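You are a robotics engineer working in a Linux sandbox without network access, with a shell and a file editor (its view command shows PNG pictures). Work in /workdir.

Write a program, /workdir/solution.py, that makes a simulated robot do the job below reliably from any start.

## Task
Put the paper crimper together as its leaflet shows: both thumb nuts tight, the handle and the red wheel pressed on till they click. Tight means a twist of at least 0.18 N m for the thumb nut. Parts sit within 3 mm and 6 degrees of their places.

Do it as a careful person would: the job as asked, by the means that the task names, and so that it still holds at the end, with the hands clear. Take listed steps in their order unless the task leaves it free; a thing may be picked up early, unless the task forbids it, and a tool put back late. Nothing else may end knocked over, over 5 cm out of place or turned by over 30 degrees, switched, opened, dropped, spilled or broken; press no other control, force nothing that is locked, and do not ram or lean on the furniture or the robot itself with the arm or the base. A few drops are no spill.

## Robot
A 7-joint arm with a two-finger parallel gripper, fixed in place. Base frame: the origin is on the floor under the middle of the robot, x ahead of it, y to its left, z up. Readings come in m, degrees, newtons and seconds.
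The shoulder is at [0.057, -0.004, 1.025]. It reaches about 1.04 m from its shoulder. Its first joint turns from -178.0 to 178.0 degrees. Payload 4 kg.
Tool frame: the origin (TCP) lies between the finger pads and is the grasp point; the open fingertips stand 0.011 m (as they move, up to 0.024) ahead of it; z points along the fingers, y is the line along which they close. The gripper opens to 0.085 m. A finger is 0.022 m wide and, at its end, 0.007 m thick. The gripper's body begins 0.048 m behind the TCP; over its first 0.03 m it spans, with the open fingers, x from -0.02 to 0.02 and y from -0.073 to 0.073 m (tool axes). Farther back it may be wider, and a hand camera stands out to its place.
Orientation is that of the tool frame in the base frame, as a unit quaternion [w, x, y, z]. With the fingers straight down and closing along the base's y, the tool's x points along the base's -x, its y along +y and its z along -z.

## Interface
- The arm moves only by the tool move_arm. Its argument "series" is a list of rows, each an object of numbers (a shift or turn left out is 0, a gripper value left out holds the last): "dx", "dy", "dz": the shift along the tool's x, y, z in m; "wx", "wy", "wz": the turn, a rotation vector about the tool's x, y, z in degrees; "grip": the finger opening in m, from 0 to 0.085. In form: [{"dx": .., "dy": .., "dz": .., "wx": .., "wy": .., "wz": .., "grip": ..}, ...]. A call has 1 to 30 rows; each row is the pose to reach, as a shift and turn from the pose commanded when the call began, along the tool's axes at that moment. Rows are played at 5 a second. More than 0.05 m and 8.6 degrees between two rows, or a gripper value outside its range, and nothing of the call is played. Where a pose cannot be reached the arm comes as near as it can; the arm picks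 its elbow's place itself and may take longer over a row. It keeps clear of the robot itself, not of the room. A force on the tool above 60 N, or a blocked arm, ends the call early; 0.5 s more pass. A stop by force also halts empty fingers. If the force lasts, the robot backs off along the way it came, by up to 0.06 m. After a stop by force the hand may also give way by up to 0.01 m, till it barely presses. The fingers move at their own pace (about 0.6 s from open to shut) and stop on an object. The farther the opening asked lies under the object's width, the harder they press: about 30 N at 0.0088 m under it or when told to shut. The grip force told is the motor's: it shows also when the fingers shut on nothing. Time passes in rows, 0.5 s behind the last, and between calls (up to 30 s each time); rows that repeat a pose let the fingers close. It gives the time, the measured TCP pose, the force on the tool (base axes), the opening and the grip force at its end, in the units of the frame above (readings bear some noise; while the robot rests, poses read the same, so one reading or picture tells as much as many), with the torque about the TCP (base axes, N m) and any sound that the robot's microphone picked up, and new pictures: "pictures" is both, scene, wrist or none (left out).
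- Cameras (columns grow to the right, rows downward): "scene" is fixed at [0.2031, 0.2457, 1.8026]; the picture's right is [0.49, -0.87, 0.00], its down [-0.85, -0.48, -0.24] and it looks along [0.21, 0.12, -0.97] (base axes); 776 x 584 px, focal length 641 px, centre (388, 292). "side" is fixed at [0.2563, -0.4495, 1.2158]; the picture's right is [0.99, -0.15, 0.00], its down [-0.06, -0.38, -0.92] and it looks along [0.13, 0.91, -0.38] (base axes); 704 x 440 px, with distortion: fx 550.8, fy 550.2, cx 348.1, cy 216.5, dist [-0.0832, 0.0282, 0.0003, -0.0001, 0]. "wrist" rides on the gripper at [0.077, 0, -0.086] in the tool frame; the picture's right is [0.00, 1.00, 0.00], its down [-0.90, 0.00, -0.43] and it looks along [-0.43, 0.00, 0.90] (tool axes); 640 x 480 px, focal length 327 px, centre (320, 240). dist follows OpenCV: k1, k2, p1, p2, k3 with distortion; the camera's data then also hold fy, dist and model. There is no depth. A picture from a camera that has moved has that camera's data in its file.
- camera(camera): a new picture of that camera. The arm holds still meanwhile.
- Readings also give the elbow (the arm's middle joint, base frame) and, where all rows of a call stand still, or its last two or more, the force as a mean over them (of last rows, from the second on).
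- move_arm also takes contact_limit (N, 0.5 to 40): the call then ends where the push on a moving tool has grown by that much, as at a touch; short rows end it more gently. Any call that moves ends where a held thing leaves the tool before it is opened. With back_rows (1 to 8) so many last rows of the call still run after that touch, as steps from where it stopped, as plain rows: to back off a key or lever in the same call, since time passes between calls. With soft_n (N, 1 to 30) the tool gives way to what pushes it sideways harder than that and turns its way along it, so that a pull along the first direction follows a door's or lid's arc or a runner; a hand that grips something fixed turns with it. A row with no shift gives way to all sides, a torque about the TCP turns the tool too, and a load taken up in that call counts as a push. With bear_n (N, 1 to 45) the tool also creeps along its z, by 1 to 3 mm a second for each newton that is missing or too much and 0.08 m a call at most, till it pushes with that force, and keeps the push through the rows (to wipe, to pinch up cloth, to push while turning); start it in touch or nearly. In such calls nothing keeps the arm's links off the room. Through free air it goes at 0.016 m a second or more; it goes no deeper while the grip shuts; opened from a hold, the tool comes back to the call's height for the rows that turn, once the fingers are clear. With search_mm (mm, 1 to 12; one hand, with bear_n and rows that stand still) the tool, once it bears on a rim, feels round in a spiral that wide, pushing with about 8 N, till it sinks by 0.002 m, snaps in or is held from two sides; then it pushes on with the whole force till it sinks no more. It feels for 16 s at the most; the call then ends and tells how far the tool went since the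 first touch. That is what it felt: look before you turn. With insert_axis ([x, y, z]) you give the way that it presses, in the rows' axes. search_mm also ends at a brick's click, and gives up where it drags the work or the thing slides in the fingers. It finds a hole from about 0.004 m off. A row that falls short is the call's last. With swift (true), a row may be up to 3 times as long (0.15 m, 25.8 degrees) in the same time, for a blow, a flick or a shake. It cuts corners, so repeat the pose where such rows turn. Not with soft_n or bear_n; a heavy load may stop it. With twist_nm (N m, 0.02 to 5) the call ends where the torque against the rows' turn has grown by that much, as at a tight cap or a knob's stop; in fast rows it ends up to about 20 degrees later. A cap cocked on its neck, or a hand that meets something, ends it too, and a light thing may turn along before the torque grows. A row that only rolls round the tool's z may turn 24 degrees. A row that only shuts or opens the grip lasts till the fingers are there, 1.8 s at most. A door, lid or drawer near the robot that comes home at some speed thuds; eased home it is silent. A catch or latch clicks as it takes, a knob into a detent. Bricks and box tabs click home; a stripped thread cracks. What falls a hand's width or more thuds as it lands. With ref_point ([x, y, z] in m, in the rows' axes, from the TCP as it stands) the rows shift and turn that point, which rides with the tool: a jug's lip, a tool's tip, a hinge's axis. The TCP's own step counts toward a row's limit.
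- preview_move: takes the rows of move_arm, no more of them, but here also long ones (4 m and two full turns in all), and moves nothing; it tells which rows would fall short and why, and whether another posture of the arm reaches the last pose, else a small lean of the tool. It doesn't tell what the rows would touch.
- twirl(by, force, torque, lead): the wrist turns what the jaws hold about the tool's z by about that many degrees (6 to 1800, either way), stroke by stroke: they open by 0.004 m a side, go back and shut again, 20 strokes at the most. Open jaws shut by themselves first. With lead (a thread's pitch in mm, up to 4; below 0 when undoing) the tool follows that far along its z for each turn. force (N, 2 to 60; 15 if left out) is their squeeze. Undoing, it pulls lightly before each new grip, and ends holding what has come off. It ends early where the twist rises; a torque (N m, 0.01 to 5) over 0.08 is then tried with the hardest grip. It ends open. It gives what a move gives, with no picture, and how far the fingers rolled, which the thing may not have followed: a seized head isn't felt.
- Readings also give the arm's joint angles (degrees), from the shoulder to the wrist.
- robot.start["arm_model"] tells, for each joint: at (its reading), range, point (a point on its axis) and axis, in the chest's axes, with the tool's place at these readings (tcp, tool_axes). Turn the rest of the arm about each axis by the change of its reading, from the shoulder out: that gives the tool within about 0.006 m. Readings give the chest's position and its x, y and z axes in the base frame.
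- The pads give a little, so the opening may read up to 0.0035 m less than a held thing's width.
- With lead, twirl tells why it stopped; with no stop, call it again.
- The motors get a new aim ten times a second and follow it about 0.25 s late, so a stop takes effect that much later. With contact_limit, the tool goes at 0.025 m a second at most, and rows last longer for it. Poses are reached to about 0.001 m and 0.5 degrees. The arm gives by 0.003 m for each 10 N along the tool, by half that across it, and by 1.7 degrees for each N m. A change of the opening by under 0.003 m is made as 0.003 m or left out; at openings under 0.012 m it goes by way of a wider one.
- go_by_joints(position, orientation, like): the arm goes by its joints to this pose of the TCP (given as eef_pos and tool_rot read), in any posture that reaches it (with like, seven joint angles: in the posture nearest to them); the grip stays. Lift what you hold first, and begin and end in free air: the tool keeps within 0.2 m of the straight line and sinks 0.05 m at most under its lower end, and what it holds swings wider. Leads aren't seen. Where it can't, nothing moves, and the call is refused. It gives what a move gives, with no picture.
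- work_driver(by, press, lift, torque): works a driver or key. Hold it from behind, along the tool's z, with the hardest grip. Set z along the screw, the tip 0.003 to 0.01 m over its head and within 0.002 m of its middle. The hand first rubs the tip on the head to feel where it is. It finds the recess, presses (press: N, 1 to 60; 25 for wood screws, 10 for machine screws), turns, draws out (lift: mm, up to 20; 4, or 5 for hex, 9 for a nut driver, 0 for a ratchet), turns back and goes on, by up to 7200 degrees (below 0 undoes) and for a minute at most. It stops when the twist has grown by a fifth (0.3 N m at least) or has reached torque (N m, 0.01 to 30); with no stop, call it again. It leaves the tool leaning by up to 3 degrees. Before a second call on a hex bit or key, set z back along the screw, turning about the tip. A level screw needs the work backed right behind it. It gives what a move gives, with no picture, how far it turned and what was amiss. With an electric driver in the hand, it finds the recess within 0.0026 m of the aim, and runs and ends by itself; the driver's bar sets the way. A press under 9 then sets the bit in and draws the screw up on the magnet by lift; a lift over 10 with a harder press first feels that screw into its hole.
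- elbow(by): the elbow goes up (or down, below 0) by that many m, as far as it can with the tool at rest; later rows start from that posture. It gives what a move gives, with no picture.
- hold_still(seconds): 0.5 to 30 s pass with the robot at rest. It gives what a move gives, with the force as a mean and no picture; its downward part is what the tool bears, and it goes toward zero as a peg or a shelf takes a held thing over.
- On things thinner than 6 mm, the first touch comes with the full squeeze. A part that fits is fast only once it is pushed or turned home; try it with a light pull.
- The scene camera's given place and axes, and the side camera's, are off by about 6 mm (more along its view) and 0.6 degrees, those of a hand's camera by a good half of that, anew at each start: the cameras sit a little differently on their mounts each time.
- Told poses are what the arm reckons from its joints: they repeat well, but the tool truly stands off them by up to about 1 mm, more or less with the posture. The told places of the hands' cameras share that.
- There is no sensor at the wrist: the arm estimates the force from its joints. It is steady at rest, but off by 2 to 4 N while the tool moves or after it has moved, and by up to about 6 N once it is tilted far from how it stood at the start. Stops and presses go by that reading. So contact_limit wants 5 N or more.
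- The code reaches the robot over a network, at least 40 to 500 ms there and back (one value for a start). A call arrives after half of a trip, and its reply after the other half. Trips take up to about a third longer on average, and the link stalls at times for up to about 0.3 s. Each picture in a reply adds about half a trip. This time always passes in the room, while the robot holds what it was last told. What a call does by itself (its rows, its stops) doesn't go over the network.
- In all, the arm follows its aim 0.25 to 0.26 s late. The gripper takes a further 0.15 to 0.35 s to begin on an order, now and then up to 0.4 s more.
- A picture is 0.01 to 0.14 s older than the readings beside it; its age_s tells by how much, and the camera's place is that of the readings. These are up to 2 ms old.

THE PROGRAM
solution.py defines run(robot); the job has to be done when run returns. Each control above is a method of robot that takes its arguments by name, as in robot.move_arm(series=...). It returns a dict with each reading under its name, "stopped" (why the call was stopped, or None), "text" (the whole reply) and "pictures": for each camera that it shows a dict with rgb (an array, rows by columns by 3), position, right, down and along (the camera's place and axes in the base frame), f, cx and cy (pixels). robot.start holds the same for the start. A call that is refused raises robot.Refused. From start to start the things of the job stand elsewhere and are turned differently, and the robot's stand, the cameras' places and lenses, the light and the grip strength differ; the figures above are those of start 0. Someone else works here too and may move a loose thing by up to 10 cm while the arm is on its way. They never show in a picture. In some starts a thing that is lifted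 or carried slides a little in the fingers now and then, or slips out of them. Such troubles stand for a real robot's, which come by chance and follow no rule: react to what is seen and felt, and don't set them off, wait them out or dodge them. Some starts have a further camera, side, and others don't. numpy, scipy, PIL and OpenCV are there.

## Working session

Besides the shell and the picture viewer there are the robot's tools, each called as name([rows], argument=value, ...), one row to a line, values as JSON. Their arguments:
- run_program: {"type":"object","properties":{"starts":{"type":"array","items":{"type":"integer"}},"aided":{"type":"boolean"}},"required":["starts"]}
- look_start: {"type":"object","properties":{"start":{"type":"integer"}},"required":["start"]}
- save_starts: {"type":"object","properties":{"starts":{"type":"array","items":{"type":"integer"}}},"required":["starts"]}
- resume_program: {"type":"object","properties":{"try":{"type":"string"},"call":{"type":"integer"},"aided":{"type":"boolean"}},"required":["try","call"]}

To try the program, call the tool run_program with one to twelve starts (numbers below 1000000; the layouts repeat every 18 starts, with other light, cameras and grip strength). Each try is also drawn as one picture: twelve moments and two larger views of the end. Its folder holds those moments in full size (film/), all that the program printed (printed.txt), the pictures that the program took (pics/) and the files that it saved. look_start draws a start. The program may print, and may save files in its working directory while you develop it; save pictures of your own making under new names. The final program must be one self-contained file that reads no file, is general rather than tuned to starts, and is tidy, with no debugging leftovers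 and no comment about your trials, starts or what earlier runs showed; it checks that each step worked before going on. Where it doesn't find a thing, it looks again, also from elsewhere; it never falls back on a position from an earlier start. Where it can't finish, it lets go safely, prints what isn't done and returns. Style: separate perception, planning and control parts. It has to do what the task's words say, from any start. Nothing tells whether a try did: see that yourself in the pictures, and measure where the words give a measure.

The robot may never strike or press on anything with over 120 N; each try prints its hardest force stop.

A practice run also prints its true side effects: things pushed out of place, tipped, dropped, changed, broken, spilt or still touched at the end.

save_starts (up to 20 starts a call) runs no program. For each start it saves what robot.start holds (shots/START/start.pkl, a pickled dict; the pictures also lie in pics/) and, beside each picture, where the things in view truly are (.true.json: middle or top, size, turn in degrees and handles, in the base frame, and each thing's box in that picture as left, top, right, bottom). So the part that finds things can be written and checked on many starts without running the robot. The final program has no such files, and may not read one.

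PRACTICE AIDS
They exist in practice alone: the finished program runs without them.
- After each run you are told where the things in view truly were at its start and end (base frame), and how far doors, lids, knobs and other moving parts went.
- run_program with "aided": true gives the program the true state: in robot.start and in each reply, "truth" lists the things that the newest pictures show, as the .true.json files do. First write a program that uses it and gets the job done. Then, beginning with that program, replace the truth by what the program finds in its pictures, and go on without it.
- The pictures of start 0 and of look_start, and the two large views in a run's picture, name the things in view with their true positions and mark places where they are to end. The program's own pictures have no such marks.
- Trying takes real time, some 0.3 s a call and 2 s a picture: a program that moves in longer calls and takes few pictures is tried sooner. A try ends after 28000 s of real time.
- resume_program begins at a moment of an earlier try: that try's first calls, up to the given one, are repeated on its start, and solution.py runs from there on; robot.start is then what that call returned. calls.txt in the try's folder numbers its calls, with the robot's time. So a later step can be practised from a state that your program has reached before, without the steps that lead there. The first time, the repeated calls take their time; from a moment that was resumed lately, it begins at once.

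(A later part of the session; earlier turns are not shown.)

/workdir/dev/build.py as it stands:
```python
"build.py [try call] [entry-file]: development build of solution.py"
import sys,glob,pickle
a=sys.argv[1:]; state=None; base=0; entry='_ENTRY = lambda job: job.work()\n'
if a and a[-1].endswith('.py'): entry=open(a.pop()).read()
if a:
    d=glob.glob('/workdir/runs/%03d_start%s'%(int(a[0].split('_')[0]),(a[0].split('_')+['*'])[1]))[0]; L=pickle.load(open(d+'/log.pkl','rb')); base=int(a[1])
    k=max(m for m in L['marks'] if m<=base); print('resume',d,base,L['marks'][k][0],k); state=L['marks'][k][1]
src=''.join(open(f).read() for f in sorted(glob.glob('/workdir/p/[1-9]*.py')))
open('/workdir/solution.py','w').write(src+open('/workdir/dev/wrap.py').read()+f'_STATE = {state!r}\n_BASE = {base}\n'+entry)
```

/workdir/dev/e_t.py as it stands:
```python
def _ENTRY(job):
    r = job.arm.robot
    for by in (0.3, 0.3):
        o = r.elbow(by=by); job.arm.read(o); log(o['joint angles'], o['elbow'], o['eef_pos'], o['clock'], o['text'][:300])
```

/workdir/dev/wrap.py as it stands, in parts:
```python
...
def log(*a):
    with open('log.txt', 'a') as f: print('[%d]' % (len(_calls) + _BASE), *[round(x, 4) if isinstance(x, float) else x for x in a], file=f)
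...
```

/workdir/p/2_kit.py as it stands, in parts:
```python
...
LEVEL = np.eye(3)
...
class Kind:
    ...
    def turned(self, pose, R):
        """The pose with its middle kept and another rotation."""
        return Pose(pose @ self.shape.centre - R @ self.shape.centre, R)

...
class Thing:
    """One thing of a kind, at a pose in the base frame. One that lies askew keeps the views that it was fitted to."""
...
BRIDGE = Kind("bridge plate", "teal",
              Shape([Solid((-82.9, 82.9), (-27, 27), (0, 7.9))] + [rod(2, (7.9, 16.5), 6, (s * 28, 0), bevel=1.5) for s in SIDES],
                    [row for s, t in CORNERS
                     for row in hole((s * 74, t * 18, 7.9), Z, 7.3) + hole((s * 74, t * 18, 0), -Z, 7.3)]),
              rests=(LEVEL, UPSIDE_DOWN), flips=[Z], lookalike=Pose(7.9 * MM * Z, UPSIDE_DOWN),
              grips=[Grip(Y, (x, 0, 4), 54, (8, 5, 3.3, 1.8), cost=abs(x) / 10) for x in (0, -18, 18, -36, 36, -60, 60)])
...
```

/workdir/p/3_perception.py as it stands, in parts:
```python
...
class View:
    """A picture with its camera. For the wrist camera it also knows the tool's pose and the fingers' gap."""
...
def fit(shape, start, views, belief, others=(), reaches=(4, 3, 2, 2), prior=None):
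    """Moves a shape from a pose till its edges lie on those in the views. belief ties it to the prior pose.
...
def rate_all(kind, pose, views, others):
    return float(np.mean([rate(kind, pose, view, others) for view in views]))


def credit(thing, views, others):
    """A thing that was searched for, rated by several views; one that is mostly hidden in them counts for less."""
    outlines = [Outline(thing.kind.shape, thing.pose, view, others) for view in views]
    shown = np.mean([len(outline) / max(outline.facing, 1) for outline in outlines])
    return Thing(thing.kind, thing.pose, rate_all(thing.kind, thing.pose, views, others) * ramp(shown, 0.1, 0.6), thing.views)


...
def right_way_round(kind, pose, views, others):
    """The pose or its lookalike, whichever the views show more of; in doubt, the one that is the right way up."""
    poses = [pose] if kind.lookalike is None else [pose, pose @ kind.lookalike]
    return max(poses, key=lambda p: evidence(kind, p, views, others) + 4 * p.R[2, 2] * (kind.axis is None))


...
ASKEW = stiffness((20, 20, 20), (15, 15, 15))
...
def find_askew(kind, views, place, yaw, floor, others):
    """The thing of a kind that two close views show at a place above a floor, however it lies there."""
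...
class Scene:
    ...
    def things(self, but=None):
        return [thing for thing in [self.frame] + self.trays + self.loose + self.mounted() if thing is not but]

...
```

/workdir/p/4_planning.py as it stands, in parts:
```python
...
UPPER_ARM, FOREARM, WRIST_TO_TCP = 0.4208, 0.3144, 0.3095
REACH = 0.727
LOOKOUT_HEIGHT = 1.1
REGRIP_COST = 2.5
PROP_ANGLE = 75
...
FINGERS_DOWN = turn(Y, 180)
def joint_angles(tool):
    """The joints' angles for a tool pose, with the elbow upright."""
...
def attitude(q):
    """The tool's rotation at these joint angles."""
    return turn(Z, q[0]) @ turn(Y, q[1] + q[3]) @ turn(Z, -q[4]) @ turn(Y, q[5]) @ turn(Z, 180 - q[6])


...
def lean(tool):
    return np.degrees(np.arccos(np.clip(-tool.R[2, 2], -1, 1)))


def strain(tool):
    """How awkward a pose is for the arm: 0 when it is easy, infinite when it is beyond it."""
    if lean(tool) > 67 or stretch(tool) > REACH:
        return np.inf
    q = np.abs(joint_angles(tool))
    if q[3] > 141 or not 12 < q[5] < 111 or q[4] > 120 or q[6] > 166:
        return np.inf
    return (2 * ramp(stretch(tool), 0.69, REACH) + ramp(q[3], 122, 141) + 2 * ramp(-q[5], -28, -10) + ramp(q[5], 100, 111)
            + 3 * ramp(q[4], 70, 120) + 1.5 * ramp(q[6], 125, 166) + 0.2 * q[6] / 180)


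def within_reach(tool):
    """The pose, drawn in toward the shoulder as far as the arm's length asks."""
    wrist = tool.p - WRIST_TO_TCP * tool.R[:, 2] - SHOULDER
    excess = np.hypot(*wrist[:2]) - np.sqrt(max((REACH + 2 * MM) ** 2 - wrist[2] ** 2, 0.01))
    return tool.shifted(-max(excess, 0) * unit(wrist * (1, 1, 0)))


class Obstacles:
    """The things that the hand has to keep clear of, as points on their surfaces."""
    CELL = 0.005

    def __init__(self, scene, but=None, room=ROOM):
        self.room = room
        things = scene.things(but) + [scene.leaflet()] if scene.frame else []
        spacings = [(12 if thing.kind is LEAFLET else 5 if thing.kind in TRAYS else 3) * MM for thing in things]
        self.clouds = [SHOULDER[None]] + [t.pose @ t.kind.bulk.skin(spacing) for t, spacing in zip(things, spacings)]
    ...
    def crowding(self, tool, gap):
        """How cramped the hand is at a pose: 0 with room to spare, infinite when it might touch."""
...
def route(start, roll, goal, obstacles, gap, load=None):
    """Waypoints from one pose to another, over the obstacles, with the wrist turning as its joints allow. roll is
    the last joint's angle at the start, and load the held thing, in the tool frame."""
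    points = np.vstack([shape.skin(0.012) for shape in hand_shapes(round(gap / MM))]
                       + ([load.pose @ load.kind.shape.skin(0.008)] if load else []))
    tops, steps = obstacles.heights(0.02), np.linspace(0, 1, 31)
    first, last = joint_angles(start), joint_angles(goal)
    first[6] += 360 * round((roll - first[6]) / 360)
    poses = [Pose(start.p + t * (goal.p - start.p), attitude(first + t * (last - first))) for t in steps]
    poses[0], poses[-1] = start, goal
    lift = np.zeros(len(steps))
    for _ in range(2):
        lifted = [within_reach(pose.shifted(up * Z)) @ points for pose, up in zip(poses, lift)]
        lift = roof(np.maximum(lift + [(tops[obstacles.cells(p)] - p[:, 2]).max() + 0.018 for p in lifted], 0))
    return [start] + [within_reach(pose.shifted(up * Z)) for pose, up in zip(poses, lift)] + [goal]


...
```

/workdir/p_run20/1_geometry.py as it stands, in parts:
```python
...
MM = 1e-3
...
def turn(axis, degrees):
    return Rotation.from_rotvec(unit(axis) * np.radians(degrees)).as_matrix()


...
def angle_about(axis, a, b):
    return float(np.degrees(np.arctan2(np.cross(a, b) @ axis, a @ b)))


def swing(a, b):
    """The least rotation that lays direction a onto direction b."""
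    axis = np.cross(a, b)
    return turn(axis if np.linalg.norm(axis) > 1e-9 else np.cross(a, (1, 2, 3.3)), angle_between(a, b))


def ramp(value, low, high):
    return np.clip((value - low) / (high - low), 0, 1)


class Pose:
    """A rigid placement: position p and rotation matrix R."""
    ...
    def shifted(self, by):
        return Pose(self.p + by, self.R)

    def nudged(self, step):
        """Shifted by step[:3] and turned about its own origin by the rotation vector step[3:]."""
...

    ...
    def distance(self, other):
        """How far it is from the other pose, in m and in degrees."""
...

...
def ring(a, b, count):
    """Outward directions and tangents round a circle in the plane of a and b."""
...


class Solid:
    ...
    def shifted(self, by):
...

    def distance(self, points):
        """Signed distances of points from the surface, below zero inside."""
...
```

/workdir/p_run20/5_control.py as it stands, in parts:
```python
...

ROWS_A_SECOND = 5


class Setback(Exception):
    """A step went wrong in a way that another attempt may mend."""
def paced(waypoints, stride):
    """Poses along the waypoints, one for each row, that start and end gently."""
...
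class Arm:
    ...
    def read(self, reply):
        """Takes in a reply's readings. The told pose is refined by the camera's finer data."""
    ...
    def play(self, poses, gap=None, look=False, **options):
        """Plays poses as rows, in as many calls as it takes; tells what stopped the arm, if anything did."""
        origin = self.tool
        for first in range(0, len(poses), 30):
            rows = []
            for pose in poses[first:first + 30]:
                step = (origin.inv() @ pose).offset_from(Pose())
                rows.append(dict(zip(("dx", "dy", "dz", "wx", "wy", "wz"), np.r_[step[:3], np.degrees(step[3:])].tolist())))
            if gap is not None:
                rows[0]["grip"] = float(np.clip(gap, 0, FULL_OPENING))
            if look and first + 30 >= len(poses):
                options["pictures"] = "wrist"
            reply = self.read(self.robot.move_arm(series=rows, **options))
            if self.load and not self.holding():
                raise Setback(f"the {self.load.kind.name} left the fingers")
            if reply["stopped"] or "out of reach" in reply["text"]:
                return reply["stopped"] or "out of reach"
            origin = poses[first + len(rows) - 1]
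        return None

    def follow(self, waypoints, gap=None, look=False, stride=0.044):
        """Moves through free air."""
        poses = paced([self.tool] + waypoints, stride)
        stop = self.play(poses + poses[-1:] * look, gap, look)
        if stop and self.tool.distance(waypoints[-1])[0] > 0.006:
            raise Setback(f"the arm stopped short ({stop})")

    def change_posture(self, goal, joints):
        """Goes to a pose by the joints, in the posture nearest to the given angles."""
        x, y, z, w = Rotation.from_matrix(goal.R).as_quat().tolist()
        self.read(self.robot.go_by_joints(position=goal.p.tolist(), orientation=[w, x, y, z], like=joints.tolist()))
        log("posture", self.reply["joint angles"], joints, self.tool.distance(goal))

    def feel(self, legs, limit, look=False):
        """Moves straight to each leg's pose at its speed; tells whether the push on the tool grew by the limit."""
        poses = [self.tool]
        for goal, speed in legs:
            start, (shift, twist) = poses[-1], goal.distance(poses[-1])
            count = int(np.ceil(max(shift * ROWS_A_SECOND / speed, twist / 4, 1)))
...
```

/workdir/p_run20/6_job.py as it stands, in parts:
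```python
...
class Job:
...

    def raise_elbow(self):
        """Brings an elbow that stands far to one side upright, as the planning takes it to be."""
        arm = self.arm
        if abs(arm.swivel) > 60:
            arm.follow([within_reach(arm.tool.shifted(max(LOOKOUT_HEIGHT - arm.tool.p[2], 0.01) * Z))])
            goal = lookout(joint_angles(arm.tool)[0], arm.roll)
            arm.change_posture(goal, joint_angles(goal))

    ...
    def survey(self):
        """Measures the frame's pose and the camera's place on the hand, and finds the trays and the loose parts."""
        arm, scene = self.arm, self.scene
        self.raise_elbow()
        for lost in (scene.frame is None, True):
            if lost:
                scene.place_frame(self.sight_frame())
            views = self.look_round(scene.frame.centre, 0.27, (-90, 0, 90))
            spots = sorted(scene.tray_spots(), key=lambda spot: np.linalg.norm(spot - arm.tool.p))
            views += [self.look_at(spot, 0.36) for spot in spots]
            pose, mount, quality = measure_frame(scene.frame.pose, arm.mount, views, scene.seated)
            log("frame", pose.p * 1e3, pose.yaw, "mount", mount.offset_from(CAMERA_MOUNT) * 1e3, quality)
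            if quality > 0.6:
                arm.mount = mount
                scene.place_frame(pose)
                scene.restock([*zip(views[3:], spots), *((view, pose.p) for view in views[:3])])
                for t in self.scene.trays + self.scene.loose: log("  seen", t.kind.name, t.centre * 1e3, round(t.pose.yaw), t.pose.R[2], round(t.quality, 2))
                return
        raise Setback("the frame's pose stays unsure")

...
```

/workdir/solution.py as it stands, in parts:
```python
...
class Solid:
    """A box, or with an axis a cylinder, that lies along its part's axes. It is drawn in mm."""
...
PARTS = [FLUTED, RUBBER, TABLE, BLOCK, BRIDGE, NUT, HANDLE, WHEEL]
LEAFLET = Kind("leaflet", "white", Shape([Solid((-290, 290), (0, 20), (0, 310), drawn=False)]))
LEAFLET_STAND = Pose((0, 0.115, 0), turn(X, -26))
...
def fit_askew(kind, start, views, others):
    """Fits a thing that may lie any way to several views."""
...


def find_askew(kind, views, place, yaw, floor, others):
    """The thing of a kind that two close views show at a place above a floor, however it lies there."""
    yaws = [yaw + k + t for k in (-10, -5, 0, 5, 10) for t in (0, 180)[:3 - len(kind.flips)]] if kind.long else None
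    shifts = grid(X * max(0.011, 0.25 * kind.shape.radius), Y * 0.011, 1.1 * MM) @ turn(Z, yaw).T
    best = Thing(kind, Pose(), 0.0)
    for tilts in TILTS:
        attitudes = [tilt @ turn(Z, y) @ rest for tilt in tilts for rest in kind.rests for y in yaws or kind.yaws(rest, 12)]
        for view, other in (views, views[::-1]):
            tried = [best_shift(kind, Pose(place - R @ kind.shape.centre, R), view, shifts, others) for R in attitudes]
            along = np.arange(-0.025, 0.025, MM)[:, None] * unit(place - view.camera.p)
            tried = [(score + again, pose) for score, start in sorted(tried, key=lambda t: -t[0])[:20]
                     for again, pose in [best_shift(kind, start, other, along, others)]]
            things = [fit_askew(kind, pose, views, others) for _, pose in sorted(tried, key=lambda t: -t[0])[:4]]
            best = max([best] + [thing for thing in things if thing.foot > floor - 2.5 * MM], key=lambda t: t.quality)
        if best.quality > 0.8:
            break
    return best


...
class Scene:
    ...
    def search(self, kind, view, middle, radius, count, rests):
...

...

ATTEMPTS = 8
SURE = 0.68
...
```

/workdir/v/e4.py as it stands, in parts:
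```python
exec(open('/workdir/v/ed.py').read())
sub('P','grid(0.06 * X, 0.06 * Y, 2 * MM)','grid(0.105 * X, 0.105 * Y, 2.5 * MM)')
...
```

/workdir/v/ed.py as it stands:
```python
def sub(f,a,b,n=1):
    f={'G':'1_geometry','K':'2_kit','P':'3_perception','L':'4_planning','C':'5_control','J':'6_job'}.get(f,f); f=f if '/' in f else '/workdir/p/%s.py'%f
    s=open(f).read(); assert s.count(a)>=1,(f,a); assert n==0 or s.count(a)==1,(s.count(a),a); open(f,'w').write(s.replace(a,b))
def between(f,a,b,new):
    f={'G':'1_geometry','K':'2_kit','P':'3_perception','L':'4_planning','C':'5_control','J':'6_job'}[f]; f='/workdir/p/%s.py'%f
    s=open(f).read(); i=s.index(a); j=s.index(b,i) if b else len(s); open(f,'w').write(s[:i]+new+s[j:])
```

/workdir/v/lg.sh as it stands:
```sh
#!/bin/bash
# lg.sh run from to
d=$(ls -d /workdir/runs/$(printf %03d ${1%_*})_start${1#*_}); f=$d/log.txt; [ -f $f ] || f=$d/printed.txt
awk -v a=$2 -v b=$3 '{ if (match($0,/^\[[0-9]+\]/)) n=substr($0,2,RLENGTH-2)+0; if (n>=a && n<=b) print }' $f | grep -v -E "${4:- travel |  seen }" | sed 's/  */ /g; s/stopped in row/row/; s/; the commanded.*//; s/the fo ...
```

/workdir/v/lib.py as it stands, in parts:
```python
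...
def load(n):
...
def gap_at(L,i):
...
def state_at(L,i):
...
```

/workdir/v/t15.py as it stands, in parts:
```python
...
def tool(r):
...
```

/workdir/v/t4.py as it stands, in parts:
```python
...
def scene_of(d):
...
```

```bash
cd /workdir; cat > /tmp/e.py <<'EOF'
exec(open('/workdir/v/ed.py').read())
between('C','''    def follow(''','''    def change_posture(''','''    def follow(self, waypoints, gap=None, look=False, stride=0.044):
        """Moves through free air. Where a joint's end stops the arm, it goes on with its elbow raised."""
        for again in (False, True):
            poses = paced([self.tool] + waypoints, stride)
            stop = self.play(poses + poses[-1:] * look, gap, look)
            if not stop or self.tool.distance(waypoints[-1])[0] < 0.006:
                return
            if again or stop != OUT_OF_REACH:
                raise Setback(f"the arm stopped short ({stop})")
            self.raise_elbow()
            nearest = np.argmin([np.dot(self.tool.distance(pose), (1, 0.005)) for pose in waypoints])
            waypoints = waypoints[nearest + 1:] or waypoints[-1:]

    def raise_elbow(self):
        self.read(self.robot.elbow(by=0.3))
        log("elbow", self.reply["joint angles"])

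''')
sub('C','''ROWS_A_SECOND = 5
''','''ROWS_A_SECOND = 5
OUT_OF_REACH = "out of reach"
''')
sub('C','''            if reply["stopped"] or "out of reach" in reply["text"]:
                return reply["stopped"] or "out of reach"''','''            if reply["stopped"] or OUT_OF_REACH in reply["text"]:
                return reply["stopped"] or OUT_OF_REACH''')
sub('J','''    def raise_elbow(self):
        """Brings an elbow that stands far to one side upright, as the planning takes it to be."""
        arm = self.arm
        if abs(arm.swivel) > 60:
''','''    def straighten_up(self):
        """Brings an arm that stands far to one side or turned over into the posture that the planning reckons with."""
        arm = self.arm
        if 60 < abs(arm.swivel) < 110:
            arm.raise_elbow()
        if abs(arm.swivel) > 60:
''')
sub('J','''        self.raise_elbow()
        for lost''','''        self.straighten_up()
        for lost''')
EOF
python3 /tmp/e.py; python3 - <<'EOF'
import pickle,glob
L=pickle.load(open('/workdir/runs/020_start308/log.pkl','rb'))
n,k,o=L['calls'][242]; print(n,len(k['series']),[x for x in k if x!='series'], L['calls'][241][2]['joint angles'], o['joint angles'])
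open('/workdir/dev/e_t.py','w').write('''
def _ENTRY(job):
    rows = %r
    a = job.arm; a.load = None
    w = [a.tool @ Pose().nudged(np.r_[r['dx'], r['dy'], r['dz'], np.radians([r['wx'], r['wy'], r['wz']])]) for r in rows]
    for p in w[::2]: log(p.p, joint_angles(p), lean(p))
    a.follow(w); log(a.reply['joint angles'], a.tool.distance(w[-1]))
''' % k['series'])
EOF
python3 dev/build.py 20_308 242 dev/e_t.py; grep -h -m1 "=====" runs/01[0-2]*/log.txt | head -0; python3 - <<'EOF'
import pickle,glob
for f in sorted(glob.glob('/workdir/shots/*/start.pkl')):
    j=pickle.load(open(f,'rb'))['joint angles']
    if abs(j[2])>55: print(f.split('/')[3],j)
EOF
```

```text
move_arm 30 [] [-21.2, 60.8, -12.1, 87.6, -53.9, 65.1, 142.7] [3.1, 79.2, -32.1, 22.9, 9.3, 117.5, 6.8]
resume /workdir/runs/020_start308 242 bridge plate held 230
0 [-39.6, 30.0, -63.5, 81.0, 26.6, 85.2, 157.1]
102 [-40.8, 35.9, -89.3, 82.1, 36.1, 95.9, 136.0]
103 [-43.1, 28.0, -81.5, 87.4, 27.8, 88.3, 141.8]
105 [-23.2, 34.3, -55.6, 78.8, 28.2, 81.2, 148.1]
112 [-43.9, 38.9, -92.1, 84.8, 39.2, 95.4, 135.6]
16 [-36.7, 23.4, -66.5, 87.1, 21.5, 83.5, 149.6]
403 [-35.7, 23.3, -69.4, 89.6, 22.0, 82.2, 144.9]
405 [121.2, -44.9, 79.5, 91.2, 44.3, 96.5, 140.3]
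409 [-28.3, 24.9, -69.2, 82.3, 23.2, 88.5, 140.4]
412 [-40.2, 24.6, -63.7, 90.6, 22.3, 78.8, 154.2]
415 [-27.0, 21.9, -62.5, 81.1, 19.3, 88.3, 145.7]
```

resume_program(try="020_start308", call=242, aided=true)

```text
start 308: the program ran to its end; ended at 1395 s after 3 calls; force stops 0; side effects: none; picture: runs/022_start308/film.png
truly, at the start (base frame, m): fluted roller middle [0.251, 0.647, 0.762], turned -122.0 degrees; rubber roller middle [0.293, 0.704, 0.762], turned -113.0 degrees; bridge plate middle [0.166, 0.556, 0.76], turned 102.0 degrees; feed table middle [0.659, 0.331, 0.753], turned -45.0 degrees; bearing block middle [0.529, 0.273, 0.754], turned -18.0 degrees; bearing block middle [0.458, 0.223, 0.754], turned -55.0 degrees; feed table middle [0.604, 0.276, 0.753], turned -45.0 degrees; bearing block middle [0.6, 0.192, 0.754], turned 146.0 degrees; bearing block middle [0.586, 0.087, 0.754], turned 171.0 degrees; thumb nut middle [0.573, 0.134, 0.752], turned -45.0 degrees; thumb nut middle [0.644, 0.103, 0.752], turned -165.0 degrees; carrying handle middle [0.651, 0.156, 0.762], turned -45.0 degrees; turning wheel middle [0.703, 0.212, 0.757], turned -39.0 degrees; crimper frame middle [0.445, 0.46, 0.804], turned -45.0 degrees; fittings tray middle [0.629, 0.219, 0.746], turned -45.0 degrees
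truly, at the end (base frame, m): fluted roller middle [0.453, 0.452, 0.782], turned -135.0 degrees; rubber roller middle [0.445, 0.46, 0.818], turned -135.0 degrees; bridge plate middle [0.446, 0.46, 0.856], turned 135.0 degrees; feed table middle [0.412, 0.427, 0.803], turned -45.0 degrees; bearing block middle [0.498, 0.408, 0.836], turned -45.0 degrees; bearing block middle [0.393, 0.512, 0.8], turned -45.0 degrees; feed table middle [0.478, 0.493, 0.803], turned 135.0 degrees; bearing block middle [0.393, 0.512, 0.837], turned 135.0 degrees; bearing block middle [0.498, 0.407, 0.8], turned 135.0 degrees; thumb nut middle [0.574, 0.163, 0.758], turned 0.0 degrees; thumb nut middle [0.644, 0.103, 0.752], turned -166.0 degrees; carrying handle middle [0.651, 0.156, 0.762], turned -45.0 degrees; turning wheel middle [0.703, 0.212, 0.757], turned -39.0 degrees; fittings tray middle [0.63, 0.219, 0.746], turned -45.0 degrees; crimper frame middle [0.445, 0.46, 0.804], turned -45.0 degrees; folded cream t-shirt middle [0.961, 0.106, 0.771], turned -44.0 degrees
Traceback (most recent call last):
  File "solution.py", line 2107, in run
    _ENTRY(job)
    ~~~~~~^^^^^
  File "solution.py", line 2122, in _ENTRY
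    a.follow(w); log(a.reply['joint angles'], a.tool.distance(w[-1]))
    ~~~~~~~~^^^
  File "solution.py", line 1627, in follow
    raise Setback(f"the arm stopped short ({stop})")
<run_path>.Setback: the arm stopped short (out of reach)
```

```bash
cd /workdir; cat runs/022_start308/log.txt | cut -c1-200
```

```text
[242] [0.58 0.14 0.82] [-13.58  59.86   0.    86.52 -60.86  72.92 143.57] 59.8523
[242] [0.58 0.14 0.82] [-11.54  61.49   0.    78.13 -53.55  78.35 124.29] 57.9414
[242] [0.58 0.15 0.82] [ -8.68  63.88   0.    68.   -46.14  85.37 102.67] 55.3766
[242] [0.58 0.15 0.83] [ -5.52  66.6    0.    57.79 -39.8   92.79  82.41] 52.7118
[242] [0.58 0.15 0.83] [ -2.15  69.65   0.    47.46 -34.15 100.43  63.35] 50.0688
[242] [0.58 0.15 0.83] [  1.35  73.1    0.    36.89 -28.91 108.22  45.39] 47.5805
[242] [0.58 0.16 0.83] [  4.92  77.13   0.    25.6  -23.82 116.3   28.45] 45.3881
[242] [0.57 0.16 0.83] [  8.52  80.09   0.    17.31 -18.17 122.66  13.49] 43.6369
[242] [0.56 0.16 0.83] [ 12.11  79.65   0.    17.31 -11.26 124.05   0.97] 42.38
[242] [0.56 0.16 0.83] [ 15.67  79.38   0.    17.31  -4.28 124.78 -11.45] 41.6726
[242] [0.56 0.16 0.84] [ 19.16  79.32   0.    17.31   2.64 125.   -23.88] 41.7152
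[242] [0.56 0.16 0.84] [ 22.56  79.49   0.    17.31   9.43 124.79 -36.42] 42.5294
[242] [0.56 0.17 0.84] [ 25.85  79.79   0.    17.31  15.95 124.02 -49.19] 43.82
[242] [0.57 0.17 0.84] [ 29.01  80.33   0.    17.31  22.22 123.02 -62.2 ] 45.8243
[242] [0.58 0.18 0.84] [ 32.03  80.15   0.    19.35  27.85 120.72 -76.15] 48.2873
[243]   ! out of reach, approached as far as the arm can: row 15 (row 15: joint 6 at its end (1 is at the shoulder); short by 0.002 m and 6.0 degrees)
[244]   ! out of reach, approached as far as the arm can: row 1
[244] elbow [3.3, 79.6, -24.3, 21.7, 0.5, 118.1, 13.8]
[245]   ! out of reach, approached as far as the arm can: row 2 (row 2: joint 6 at its end (1 is at the shoulder); short by 0.001 m and 5.0 degrees)
[245] end; cpu 1.0785
```

```bash
cd /workdir; cat > /tmp/e.py <<'EOF'
exec(open('/workdir/v/ed.py').read())
sub('L','''class Obstacles:''','''def passable(tool):
    """The pose, changed as far as the arm's length and the bend of its wrist ask."""
    for _ in range(2):
        q = joint_angles(tool)
        q[5] = min(q[5], WRIST_BEND + 1)
        tool = Pose(tool.p, attitude(q))
    return within_reach(tool)


class Obstacles:''')
sub('L','''REACH = 0.727
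''','''REACH = 0.727
WRIST_BEND = 111
''')
sub('L','''not 12 < q[5] < 111 or''','''not 12 < q[5] < WRIST_BEND or''')
sub('L','''ramp(q[5], 100, 111)''','''ramp(q[5], 100, WRIST_BEND)''')
sub('L','''lifted = [within_reach(pose''','''lifted = [passable(pose''')
sub('L','''    return [start] + [within_reach(pose.shifted(up * Z))''','''    return [start] + [passable(pose.shifted(up * Z))''')
sub('J','''        if 60 < abs(arm.swivel) < 110:
''','''        if abs(arm.swivel) > 60:
''')
EOF
python3 /tmp/e.py; cat > v/t39.py <<'EOF'
exec(open('/workdir/v/t4.py').read().split("if __name__")[0])
rng=np.random.default_rng(0); sc=scene_of(100); ob=Obstacles(sc)
def rp():
    while 1:
        a=rng.uniform(-.8,.8); r=rng.uniform(.35,.8); l=rng.choice([0,30,45,60])
        p=Pose((r*np.cos(a),r*np.sin(a),rng.uniform(.8,.95)),turn(turn(Z,rng.uniform(0,360))@X,l)@turn(Z,rng.uniform(0,360))@FINGERS_DOWN)
        if strain(p)<np.inf and ob.crowding(p,.05)<1: return p
P0=passable; res={0:[],1:[]}
for k in range(150):
    a,b=rp(),rp()
    for m in (0,1):
        passable=[within_reach,P0][m]
        w=route(a,joint_angles(a)[6],b,ob,.05); q=np.array([joint_angles(p) for p in w])
        res[m].append((q[:,5].max(),q[:,5].min(),q[:,3].max(),np.abs(q[:,4]).max(),np.abs(np.diff(q[1:-1],axis=0)).max(),len(paced(w,.044)),min(np.hypot(*p.p[:2]) for p in w)))
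for m in (0,1):
    r=np.array(res[m]); print(m,np.percentile(r,[0,5,50,95,100],axis=0).round(2),(r[:,0]>116).mean())
EOF
OMP_NUM_THREADS=1 python3 v/t39.py
```

```text
0 [[ 24.95  12.24  41.08   0.     0.97   6.     0.31]
 [ 50.29  19.93  73.76   0.     1.49   8.     0.36]
 [ 72.81  49.09 108.72  47.14   4.6   18.     0.46]
 [108.77  78.4  135.48 110.27  10.68  36.     0.63]
 [121.48  95.02 139.06 119.03  19.26  50.     0.72]] 0.03333333333333333
1 [[ 24.95  12.24  41.08   0.     0.97   6.     0.31]
 [ 50.29  19.93  73.76   0.     1.49   8.     0.36]
 [ 72.81  49.09 108.72  47.14   4.6   18.     0.46]
 [108.77  78.4  135.48 110.27  10.68  36.     0.63]
 [112.27  95.02 139.06 119.03  19.26  50.     0.72]] 0.0
```

```bash
cd /workdir; v/lg.sh 20_308 155 228 | grep -E "inspect|flat|askew|guide|SETB|grasp|hover" | head -70
```

```text
[155] SETBACK the bridge plate left the fingers [428.15 466.26 909.28]
[161] inspect [508.27 548.23 748.49] 122.8902
[163] flat [0. 0. 8.25] 0.0 [0. 0. 1.] 0.0
[163] askew [504.99 548.99 771.92] 121.2657 [-0.26 -0.01 0.97] 0.5689
[165] guide 0.37 [ 0.02 -0.9 -2.6 ]
[167] inspect [501.15 576.49 747. ] 126.0
[169] flat [0. 0. 8.25] 0.0 [0. 0. 1.] 0.0
[169] askew [506.73 551.84 792.16] 122.452 [-0.38 0.01 0.93] 0.5237
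[169] inspect [495.26 561.84 801. ] 120.0
[171] flat [504.99 545.32 748.24] 120.3188 [-0. -0. 1.] 0.0266
[171] askew [503.2 557.38 791.67] 122.7017 [-0.37 0.2 0.91] 0.6024
[171] inspect [509.03 522.8 795. ] 132.0
[173] flat [0. 0. 8.25] 0.0 [0. 0. 1.] 0.0
[173] askew [510.65 538.62 799.58] 123.9334 [-0.33 -0.05 -0.94] 0.4783
[175] inspect [529.45 544.73 759. ] 144.0
[177] flat [0. 0. 8.25] 0.0 [0. 0. 1.] 0.0
[177] askew [502.25 555.33 787.26] 123.3458 [-0.35 -0.14 0.93] 0.3678
[177] inspect [520.61 562.47 762. ] 132.0
[179] flat [0. 0. 8.25] 0.0 [0. 0. 1.] 0.0
[179] askew [513.53 546.22 779.12] 123.7685 [-0.08 -0.76 -0.65] 0.2059
[179] inspect [460.27 538.08 819. ] 156.0
[181] flat [0. 0. 8.25] 0.0 [0. 0. 1.] 0.0
[181] askew [471.99 522.17 821.1 ] 160.4696 [-0.49 0.5 0.71] 0.3455
[183] inspect [492.26 402.03 747. ] 42.0
[185] flat [0. 0. 8.25] 0.0 [0. 0. 1.] 0.0
[185] askew [487.97 407.18 753.8 ] 44.7287 [-0. 0.06 1. ] 0.3323
[185] inspect [518.4 429.75 765. ] 42.0
[187] flat [488.3 405.96 768.71] 44.5931 [ 0. -0. 1.] 0.2487
[187] askew [503.9 423.65 757.19] 45.0614 [-0.05 0.02 1. ] 0.3417
[187] inspect [514.65 444.64 747. ] 60.0
[189] flat [487.37 407.08 760.17] 44.7426 [ 0. -0. 1.] 0.2493
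[189] askew [515.45 466.55 765.44] 49.7676 [0.01 0.05 1. ] 0.1406
[191] inspect [406.76 522.49 768.71] 45.1813
[193] flat [409.03 522.25 768.53] 45.2503 [-0. 0. 1.] 0.2281
[193] askew [409.11 521.99 763.86] 44.6115 [-0.07 -0.35 0.93] 0.3276
[193] inspect [415.07 544.66 807. ] 42.0
[195] flat [0. 0. 8.25] 0.0 [0. 0. 1.] 0.0
[195] askew [420.36 551.51 835.24] 43.9614 [0.05 0.16 0.99] 0.3288
[195] inspect [389.92 494.48 747. ] 48.0
[197] flat [387.08 500.82 768.6 ] 45.1813 [-0. -0. 1.] 0.2421
[197] askew [393.1 503.23 750.96] 45.0179 [-0.02 -0.01 1. ] 0.3032
[197] inspect [397.01 543.28 828. ] 48.0
[199] flat [407.83 521.47 768.33] 45.0731 [-0. 0. 1.] 0.2925
[199] askew [412.13 545.5 827.62] 44.2333 [0.06 0.15 0.99] 0.3137
[207] inspect [383.53 515.88 747. ] 72.0
[209] flat [407.36 522.54 768.75] 45.1556 [0. 0. 1.] 0.3188
[209] askew [391.36 536.34 761.74] 61.5176 [-0.05 0.65 -0.76] 0.1854
[209] inspect [379.71 532.12 759. ] 66.0
[211] flat [406.51 519.49 759.4 ] 45.0817 [0. 0. 1.] 0.3686
[211] askew [391.89 531.61 773.23] 62.2497 [ 0.13 0.31 -0.94] 0.1884
[213] inspect [473. 363.56 747. ] 132.0
[215] flat [0. 0. 8.25] 0.0 [0. 0. 1.] 0.0
[215] askew [469.45 372.24 753.74] 134.799 [0.03 0.01 1. ] 0.1839
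[215] inspect [503.55 335.8 759. ] 132.0
[217] flat [0. 0. 8.25] 0.0 [0. 0. 1.] 0.0
[217] askew [502.2 343.68 766.77] 135.2116 [0.01 0.02 1. ] 0.0821
[217] SETBACK it can't be gripped [505.33 323.42 904.69]
[223] inspect [508.67 548.36 748.47] 122.9745
[225] flat [0. 0. 8.25] 0.0 [0. 0. 1.] 0.0
[225] askew [503.82 554.97 783.92] 123.1377 [-0.42 0.03 0.91] 0.9408
[225] grasp 12.3668 True False lean 19.9901 45.0 0.054
[226] hover bridge plate [503.89 554.86 783.46] 0.9404 0.0005 0.2714 3
```

```bash
cd /workdir; cat > v/t40.py <<'EOF'
exec(open('/workdir/v/lib.py').read())
V=lambda L,a,i:View(L['calls'][i][2]['pictures']['wrist'],a['mount'],gap_at(L,i))
def polish(thing, views, others, floor, reaches=(10,8,6,4,3,2,2)):
    kind=thing.kind
    for _ in range(4):
        starts=[kind.turned(thing.pose,tilt@thing.pose.R).shifted(up*Z) for tilt in [LEVEL]+[turn(o,8) for o,_ in ring(X,Y,6)] for up in (-.01,0,.01)]
        th=[]
        for s in starts:
            pose = right_way_round(kind, fit(kind.shape, s, views, ASKEW, others, reaches), views, others)
            th.append(Thing(kind, pose, rate_all(kind, pose, views, others), views))
        b=max([t for t in th if t.foot>floor-2.5*MM]+[thing],key=lambda t:t.quality)
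        if b.quality<thing.quality+.03: return b
        thing=b
    return thing
L=load('20_308'); d,a=state_at(L,155); sc=d['scene']; sc.loose=[t for t in sc.loose if t.kind is not BRIDGE]; o=sc.things()
for p,place,yaw in (((162,163),(508.27,548.23,748.49),122.9),((168,169),(501.15,576.49,747.),126),((170,171),(495.26,561.84,801),120),((172,173),(509.03,522.8,795),132),((176,177),(529.45,544.73,759),144),((178,179),(520.6,562.5,762),132),((184,185),(492.26,402.03,747.),42),((192,193),(406.76,522.49,768.71),45)):
    vs=[V(L,a,i) for i in p]; t0=time.time(); t=find_askew(BRIDGE,vs,np.array(place)*MM,yaw,.74,o); t1=time.time()
    print(p,t.centre*1e3,t.pose.R[2],round(t.quality,2),'%.1fs'%(t1-t0))
    for r in ((6,5,4,3,2,2),(10,8,6,4,3,2,2)):
        t1=time.time(); u=polish(t,vs,o,.74,r); print('    ',u.centre*1e3,u.pose.R[2],round(u.quality,2),round(credit(u,vs,o).quality,2),'%.1fs'%(time.time()-t1),flush=True)
EOF
OMP_NUM_THREADS=1 python3 v/t40.py
```

```text
(162, 163) [503.89 554.82 782.96] [-0.42  0.02  0.91] 0.93 1.1s
     [503.9  554.81 782.98] [-0.42  0.02  0.91] 0.94 0.94 1.7s
     [503.89 554.82 782.94] [-0.42  0.02  0.91] 0.94 0.94 2.1s
(168, 169) [508.75 546.75 778.1 ] [-0.43 -0.03 -0.9 ] 0.57 12.0s
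     [503.75 555.05 783.75] [-0.43  0.03  0.9 ] 0.93 0.93 3.9s
     [503.75 555.05 783.77] [-0.43  0.03  0.9 ] 0.93 0.93 4.3s
(170, 171) [504.08 554.1  781.55] [-0.41  0.02  0.91] 0.89 11.5s
     [503.96 554.27 782.22] [-0.41  0.02  0.91] 0.91 0.91 1.8s
     [503.94 554.35 782.44] [-0.42  0.02  0.91] 0.91 0.91 2.0s
(172, 173) [516.88 535.43 796.88] [-0.16 -0.02 -0.99] 0.49 10.9s
     [511.56 541.43 787.18] [-0.4  -0.19 -0.9 ] 0.53 0.53 3.5s
     [507.26 549.57 786.38] [-0.42  0.02  0.91] 0.59 0.59 5.8s
(176, 177) [522.24 552.73 750.44] [ 0.05  0.14 -0.99] 0.4 10.7s
     [522.15 552.82 750.24] [ 0.04  0.13 -0.99] 0.4 0.4 1.6s
     [521.94 551.21 752.46] [ 0.16 -0.03 -0.99] 0.4 0.4 1.9s
(178, 179) [522.16 552.05 758.95] [-0.02  0.11 -0.99] 0.42 10.8s
     [522.14 552.07 758.94] [-0.02  0.11 -0.99] 0.42 0.42 1.7s
     [522.11 552.08 758.88] [-0.02  0.11 -0.99] 0.43 0.43 1.9s
(184, 185) [487.75 407.33 752.6 ] [0.01 0.   1.  ] 0.43 10.4s
     [487.75 407.33 752.6 ] [0.01 0.   1.  ] 0.43 0.35 1.8s
     [488.02 407.22 752.96] [0.01 0.03 1.  ] 0.45 0.36 2.1s
(192, 193) [393.   503.46 758.64] [-0.09 -0.11  0.99] 0.44 12.1s
     [392.11 503.74 752.87] [-0.03 -0.11  0.99] 0.57 0.44 4.2s
     [392.72 503.33 753.25] [-0.03 -0.09  1.  ] 0.54 0.38 4.7s
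```

```bash
cd /workdir; cat > /tmp/e.py <<'EOF'
exec(open('/workdir/v/ed.py').read())
sub('P','''def find_askew(''','''def outdo(best, starts, views, floor, others):
    """The best of a thing and of those that are fitted from other poses and stay above a floor."""
    things = [fit_askew(best.kind, pose, views, others) for pose in starts]
    return max([best] + [thing for thing in things if thing.foot > floor - 2.5 * MM], key=lambda thing: thing.quality)


def find_askew(''')
sub('P','''            things = [fit_askew(kind, pose, views, others) for _, pose in sorted(tried, key=lambda t: -t[0])[:4]]
            best = max([best] + [thing for thing in things if thing.foot > floor - 2.5 * MM], key=lambda t: t.quality)
        if best.quality > 0.8:
            break
    return best
''','''            best = outdo(best, [pose for _, pose in sorted(tried, key=lambda t: -t[0])[:4]], views, floor, others)
        if best.quality > 0.8:
            break
    reached = 0.3
    while kind.long and reached + 0.03 < best.quality < 0.85:
        reached, tilts = best.quality, [LEVEL] + [turn(out, 8) for out, _ in ring(X, Y, 6)]
        starts = [kind.turned(best.pose, tilt @ best.pose.R).shifted(up * Z) for tilt in tilts for up in (-0.01, 0, 0.01)]
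        best = outdo(best, starts, views, floor, others)
    return best
''')
sub('K','''Solid((-290, 290), (0, 20), (0, 310)''','''Solid((-290, 290), (0, 70), (0, 310)''')
sub('J','ATTEMPTS = 8','ATTEMPTS = 10')
EOF
python3 /tmp/e.py; cat > dev/final.py <<'EOF'
"final.py: the clean build"
import glob,re,ast
src=''.join(open(f).read() for f in sorted(glob.glob('/workdir/p/[1-9]*.py')))
src=''.join(l for l in src.splitlines(True) if not re.search(r'^\s*(for t in .*: )?(log|checkpoint)\(',l))
ast.parse(src); open('/workdir/solution.py','w').write(src)
print(len(src.splitlines()),'lines; longest',max(map(len,src.splitlines())))
t=ast.parse(src); import collections
use=collections.Counter([n.id for n in ast.walk(t) if isinstance(n,ast.Name) and isinstance(n.ctx,ast.Load)]+[n.attr for n in ast.walk(t) if isinstance(n,ast.Attribute) and isinstance(n.ctx,ast.Load)])
for n in ast.walk(t):
    if isinstance(n,(ast.FunctionDef,ast.ClassDef)) and not use[n.name] and not n.name.startswith('__') and n.name!='run': print('unused def',n.name)
    if isinstance(n,ast.Attribute) and isinstance(n.ctx,ast.Store) and not use[n.attr]: print('unused attr',n.attr)
    if isinstance(n,ast.FunctionDef):
        ld={m.id for m in ast.walk(n) if isinstance(m,ast.Name) and isinstance(m.ctx,ast.Load)}
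        for m in {m.id for m in ast.walk(n) if isinstance(m,ast.Name) and isinstance(m.ctx,ast.Store)}|{a.arg for a in n.args.args}:
            if m not in ld and m not in('_','self'): print('unused local',n.name,m)
for n in t.body:
    if isinstance(n,ast.Assign):
        for m in ast.walk(n):
            if isinstance(m,ast.Name) and isinstance(m.ctx,ast.Store) and not use[m.id]: print('unused global',m.id)
    if isinstance(n,(ast.Import,ast.ImportFrom)):
        for a in n.names:
            if not use[a.asname or a.name]: print('unused import',a.name)
EOF
python3 dev/final.py; head -40 v/t4.py; (export OMP_NUM_THREADS=1; python3 v/t4.py 100 101 102 103 104 105 106 107 108 > /tmp/a.txt 2>&1 & python3 v/t4.py 109 110 111 112 113 114 115 116 117 > /tmp/b.txt 2>&1; wait); cat /tmp/a.txt /tmp/b.txt | cut -c1-220 | head -70
```

```text
2043 lines; longest 130
unused def angle_about
unused global _
exec(open('/workdir/v/lib.py').read())
NAMES={k.name:k for k in PARTS+TRAYS}
def scene_of(d):
    sc=Scene(); T=truth(d)
    FR={0:[.41,.495,0],1:[.375,.46,0],2:[.445,.46,0],4:[.41,.495,0],5:[.49,.11,0],6:[.269,.495,0],7:[.375,.53,0],8:[.304,.53,0],9:[.481,.495,0],10:[.375,.46,0],11:[.481,.495,0],12:[.516,.46,0],13:[.375,.46,0],14:[.375,.53,0],16:[.304,.46,0],17:[.41,.354,0],3:[.49,0,0],15:[.41,.46,0]}
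    f=[t['centre'] for t in T if t['name']=='crimper frame']
    f=f[0] if f else FR[d%18]
    sc.place_frame(Pose(f[:2]+[BENCH],turn(Z,-90 if d%18 in(3,5) else -45)))
    for t in T:
        k=NAMES.get(t['name'])
        if k is None: continue
        rest=LEVEL
        if k is HANDLE and t['foot_top_z'][1]-t['foot_top_z'][0]<.02: rest=ON_SIDE
        if k is BLOCK and t['foot_top_z'][1]-t['foot_top_z'][0]>.023: rest=ON_SIDE
        yaw=t['yaw']+(90 if k in(FLUTED,RUBBER) else 0)
        th=Thing(k,k.resting(rest,yaw,np.array(t['centre']),t['foot_top_z'][0]))
        if k in TRAYS: th.pose=k.nearest_twin(th.pose,sc.frame.pose)
        (sc.trays if k in TRAYS else sc.loose).append(th)
    return sc
def desc(tool): return 'lean%2.0f q%s'%(lean(tool),joint_angles(tool)[3:].round().astype(int))
def show(name,g,t0):
    bite=(g.hand.p-g.grip.centre)@g.hand.R[:,2]+fingertip(g.grip.width)
    print('%-26s %s cost %.1f w%2.0f bite %.0f gap %.0f pick %s place %s %.1fs'%(name,'  ' if g.direct else '>>',g.cost,g.grip.width*1e3,bite*1e3,g.gap*1e3,desc(g.source@g.hand),desc(g.target@g.hand),time.time()-t0))
if __name__=='__main__':
  only=os.environ.get('ONLY','').split(',')
  for d in map(int,sys.argv[1:]):
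    sc=scene_of(d); print('--',d)
    for seat in SEATS:
        c=[t for t in sc.loose if t.kind is seat.kind]
        if c:
            th=c[0]
            for n in range(4):
                if not any(o in seat.name for o in only): break
                t0=time.time(); g=plan_move(sc,th,seat,True)
                if g is None: print('%-26s NONE'%seat.name, th.centre, '%.1fs'%(time.time()-t0)); break
                if n or not g.direct or g.cost>float(os.environ.get('MIN',0)): show(seat.name,g,t0)
                if g.direct: break
                th.pose=g.target
            sc.loose.remove(th)
        sc.seated.append(seat)
-- 100
fluted roller                 cost 2.3 w35 bite 13 gap 45 pick lean 0 q[55  0 63 18] place lean15 q[59 -2 77 82] 1.5s
back feed table               cost 2.6 w46 bite 0 gap 64 pick lean15 q[ 65  18  57 -96] place lean15 q[ 70 -18  58  93] 1.7s
front feed table              cost 0.4 w14 bite 4 gap 32 pick lean 0 q[83  0 48 14] place lean 0 q[93  0 47 -6] 0.3s
lower left bearing block      cost 1.4 w20 bite 2 gap 38 pick lean 0 q[101   0  37   5] place lean 0 q[ 75   0  57 -18] 0.6s
lower right bearing block     cost 1.5 w20 bite 2 gap 38 pick lean 0 q[117   0  27 -37] place lean 0 q[82  0 54 -3] 0.6s
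rubber roller                 cost 0.8 w35 bite 13 gap 53 pick lean15 q[49 16 61 13] place lean 0 q[80  0 55 79] 0.8s
upper left bearing block      cost 0.6 w20 bite 2 gap 38 pick lean 0 q[96  0 40 33] place lean 0 q[ 73   0  62 -18] 0.2s
upper right bearing block     cost 0.6 w20 bite 2 gap 38 pick lean 0 q[106   0  34  68] place lean 0 q[80  0 58 -3] 0.2s
bridge plate                  cost 0.2 w54 bite 8 gap 72 pick lean 0 q[90  0 43 73] place lean 0 q[78  0 59 79] 0.3s
left thumb nut                cost 0.0 w26 bite 7 gap 44 pick lean 0 q[105   0  34   6] place lean 0 q[76  0 62 -3] 0.3s
right thumb nut               cost 1.7 w26 bite 1 gap 44 pick lean 0 q[94  0 41 -7] place lean 0 q[73  0 64 -3] 0.5s
carrying handle            >> cost 9.2 w70 bite -0 gap 85 pick lean30 q[101  51  40  52] place lean60 q[ 55 -39  98 146] 1.0s
carrying handle               cost 0.1 w70 bite 8 gap 85 pick lean 0 q[ 96   0  40 -70] place lean 0 q[ 76   0  63 -11] 0.1s
red wheel                     cost 4.9 w47 bite 10 gap 65 pick lean30 q[ 54 -29  73 -58] place lean61 q[ 54 -47  95 122] 0.9s
-- 101
fluted roller                 cost 1.9 w35 bite 13 gap 53 pick lean15 q[ 43 -16  64  75] place lean15 q[ 56 -17  65 100] 1.0s
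back feed table               cost 5.0 w46 bite 0 gap 64 pick lean15 q[ 22  15  79 -84] place lean15 q[ 35 -15  78  92] 2.3s
front feed table              cost 0.5 w14 bite 1 gap 32 pick lean 0 q[60  0 61  9] place lean 0 q[ 68   0  61 -10] 0.5s
lower left bearing block      cost 1.4 w20 bite 2 gap 38 pick lean 0 q[ 86   0  46 -54] place lean 0 q[ 49   0  71 -11] 0.4s
lower right bearing block     cost 2.0 w20 bite 2 gap 38 pick lean 0 q[ 88   0  44 -19] place lean 0 q[54  0 69  2] 0.9s
rubber roller                 cost 1.2 w35 bite 13 gap 53 pick lean15 q[38  6 58 68] place lean 0 q[53  0 69 85] 0.8s
upper left bearing block      cost 0.5 w20 bite 2 gap 38 pick lean 0 q[75  0 52 16] place lean 0 q[ 47   0  76 -11] 0.2s
upper right bearing block     cost 1.2 w20 bite 0 gap 38 pick lean 0 q[ 91   0  43 -16] place lean 0 q[51  0 74  2] 0.2s
bridge plate                  cost 0.1 w54 bite 8 gap 72 pick lean 0 q[59  0 61 46] place lean 0 q[50  0 74 85] 0.3s
left thumb nut                cost 1.6 w26 bite 1 gap 44 pick lean 0 q[85  0 47 23] place lean 0 q[51  0 76  4] 0.4s
right thumb nut               cost 1.6 w26 bite 1 gap 44 pick lean 0 q[69  0 56 -2] place lean 0 q[42  0 81  2] 0.4s
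carrying handle            >> cost 12.4 w70 bite 4 gap 85 pick lean 0 q[ 58   0  61 -53] place lean 0 q[ 66   0  56 -71] 1.7s
carrying handle            >> cost 9.3 w70 bite 0 gap 85 pick lean30 q[ 42 -25  84 -51] place lean60 q[ 85 -72  66 147] 0.7s
carrying handle               cost 0.1 w70 bite 8 gap 85 pick lean 0 q[72  0 54 64] place lean 0 q[49  0 77 -5] 0.1s
red wheel                     cost 4.8 w47 bite 10 gap 65 pick lean60 q[ 44 -64  74 120] place lean30 q[ 44 -29  79 -63] 0.5s
-- 102
fluted roller                 cost 2.6 w35 bite 10 gap 53 pick lean21 q[74  8 30 29] place lean15 q[ 54 -16  68 104] 1.1s
back feed table               cost 7.0 w46 bite -0 gap 64 pick lean30 q[ 25  31  73 -88] place lean30 q[ 32 -30  84 105] 1.2s
front feed table              cost 0.5 w14 bite 1 gap 32 pick lean 0 q[54  0 64 18] place lean 0 q[69  0 60 -5] 0.3s
lower left bearing block      cost 1.4 w20 bite 2 gap 38 pick lean 0 q[92  0 42 46] place lean 0 q[52  0 70 -7] 0.4s
lower right bearing block     cost 1.4 w20 bite 2 gap 38 pick lean 0 q[85  0 46 23] place lean 0 q[52  0 70  6] 0.3s
rubber roller                 cost 1.8 w35 bite 13 gap 53 pick lean15 q[31 13 67 35] place lean 0 q[54  0 69 90] 1.2s
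upper left bearing block      cost 0.5 w20 bite 2 gap 38 pick lean 0 q[66  0 57 26] place lean 0 q[50  0 74 -7] 0.2s
upper right bearing block     cost 0.5 w20 bite 2 gap 38 pick lean 0 q[80  0 50 28] place lean 0 q[50  0 74  6] 0.2s
bridge plate                  cost 0.2 w54 bite 8 gap 72 pick lean 0 q[79  0 49 51] place lean 0 q[51  0 73 90] 0.3s
left thumb nut                cost 0.0 w26 bite 7 gap 44 pick lean 0 q[69  0 55 -5] place lean 0 q[54  0 73 -7] 0.3s
right thumb nut               cost 0.0 w26 bite 7 gap 44 pick lean 0 q[46  0 68  6] place lean 0 q[41  0 81  6] 0.2s
carrying handle            >> cost 10.4 w70 bite 4 gap 85 pick lean30 q[  72  -40   31 -107] place lean60 q[ 101   85   60 -161] 1.3s
carrying handle               cost 0.1 w70 bite 8 gap 85 pick lean 0 q[ 82   0  48 124] place lean 0 q[49  0 76  0] 0.1s
red wheel                     cost 5.3 w47 bite 10 gap 65 pick lean60 q[ 64 -68  69 132] place lean33 q[ 62 -38  63 -42] 0.5s
-- 103
fluted roller                 cost 1.7 w35 bite 13 gap 53 pick lean 0 q[52  0 65 64] place lean15 q[59 -2 77 82] 1.2s
back feed table               cost 2.2 w14 bite 1 gap 32 pick lean 0 q[  68    0   57 -165] place lean 0 q[ 63   0  64 -14] 1.2s
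front feed table              cost 0.4 w14 bite 4 gap 32 pick lean 0 q[85  0 46 26] place lean 0 q[93  0 47 -6] 0.4s
lower left bearing block      cost 1.9 w20 bite 2 gap 38 pick lean 0 q[ 105    0   34 -133] place lean 0 q[ 75   0  57 -18] 1.1s
lower right bearing block     cost 1.4 w20 bite 2 gap 38 pick lean 0 q[115   0  28 -28] place lean 0 q[82  0 54 -3] 0.5s
rubber roller                 cost 0.8 w35 bite 13 gap 53 pick lean15 q[60  7 45 68] place lean 0 q[80  0 55 79] 1.0s
upper left bearing block      cost 0.5 w20 bite 2 gap 38 pick lean 0 q[100   0  38  16] place lean 0 q[ 73   0  62 -18] 0.2s
upper right bearing block     cost 0.5 w20 bite 2 gap 38 pick lean 0 q[112   0  30  29] place lean 0 q[80  0 58 -3] 0.2s
bridge plate                  cost 0.1 w54 bite 8 gap 72 pick lean 0 q[76  0 51 46] place lean 0 q[78  0 59 79] 0.3s
left thumb nut                cost 0.0 w26 bite 7 gap 44 pick lean 0 q[99  0 37  4] place lean 0 q[76  0 62 -3] 0.3s
right thumb nut               cost 1.7 w26 bite 1 gap 44 pick lean 0 q[93  0 42  5] place lean 0 q[73  0 64 -3] 0.4s
carrying handle               cost 0.1 w70 bite 8 gap 85 pick lean 0 q[87  0 45 35] place lean 0 q[ 76   0  63 -11] 0.1s
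red wheel                     cost 4.9 w47 bite 10 gap 65 pick lean30 q[ 47 -23  84 -45] place lean61 q[ 54 -47  95 122] 0.9s
-- 104
fluted roller                 cost 2.2 w35 bite 13 gap 45 pick lean15 q[ 42 -16  68  85] place lean15 q[ 70 -18  55  94] 1.6s
back feed table               cost 2.7 w46 bite 0 gap 64 pick lean15 q[ 52  17  64 -93] place lean15 q[ 52 -16  67  86] 1.5s
front feed table              cost 0.4 w14 bite 4 gap 32 pick lean 0 q[73  0 53 14] place lean 0 q[ 81   0  54 -11] 0.3s
lower left bearing block      cost 2.5 w20 bite 0 gap 38 pick lean 0 q[  89    0   45 -139] place lean 0 q[ 57   0  67 -21] 0.7s
lower right bearing block     cost 1.4 w20 bite 2 gap 38 pick lean 0 q[101   0  36  52] place lean 0 q[68  0 61 -7] 0.7s
rubber roller                 cost 0.8 w35 bite 13 gap 53 pick lean15 q[42  3 55 79] place lean 0 q[64  0 63 76] 0.8s
upper left bearing block      cost 0.5 w20 bite 2 gap 38 pick lean 0 q[91  0 43 11] place lean 0 q[ 54   0  72 -21] 0.2s
upper right bearing block     cost 0.5 w20 bite 2 gap 38 pick lean 0 q[103   0  36  13] place lean 0 q[66  0 66 -7] 0.2s
bridge plate                  cost 0.1 w54 bite 8 gap 72 pick lean 0 q[54  0 63 59] place lean 0 q[62  0 68 76] 0.3s
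```

```bash
cd /workdir; grep -c NONE /tmp/a.txt /tmp/b.txt; grep -h -i -E "NONE|error" /tmp/a.txt /tmp/b.txt; python3 - <<'EOF'
exec(open('/workdir/v/ed.py').read())
between('G','def angle_about(','def swing(','')
EOF
python3 dev/build.py; rm -rf p_run23; cp -r p p_run23
```

```text
/tmp/a.txt:0
/tmp/b.txt:0
```

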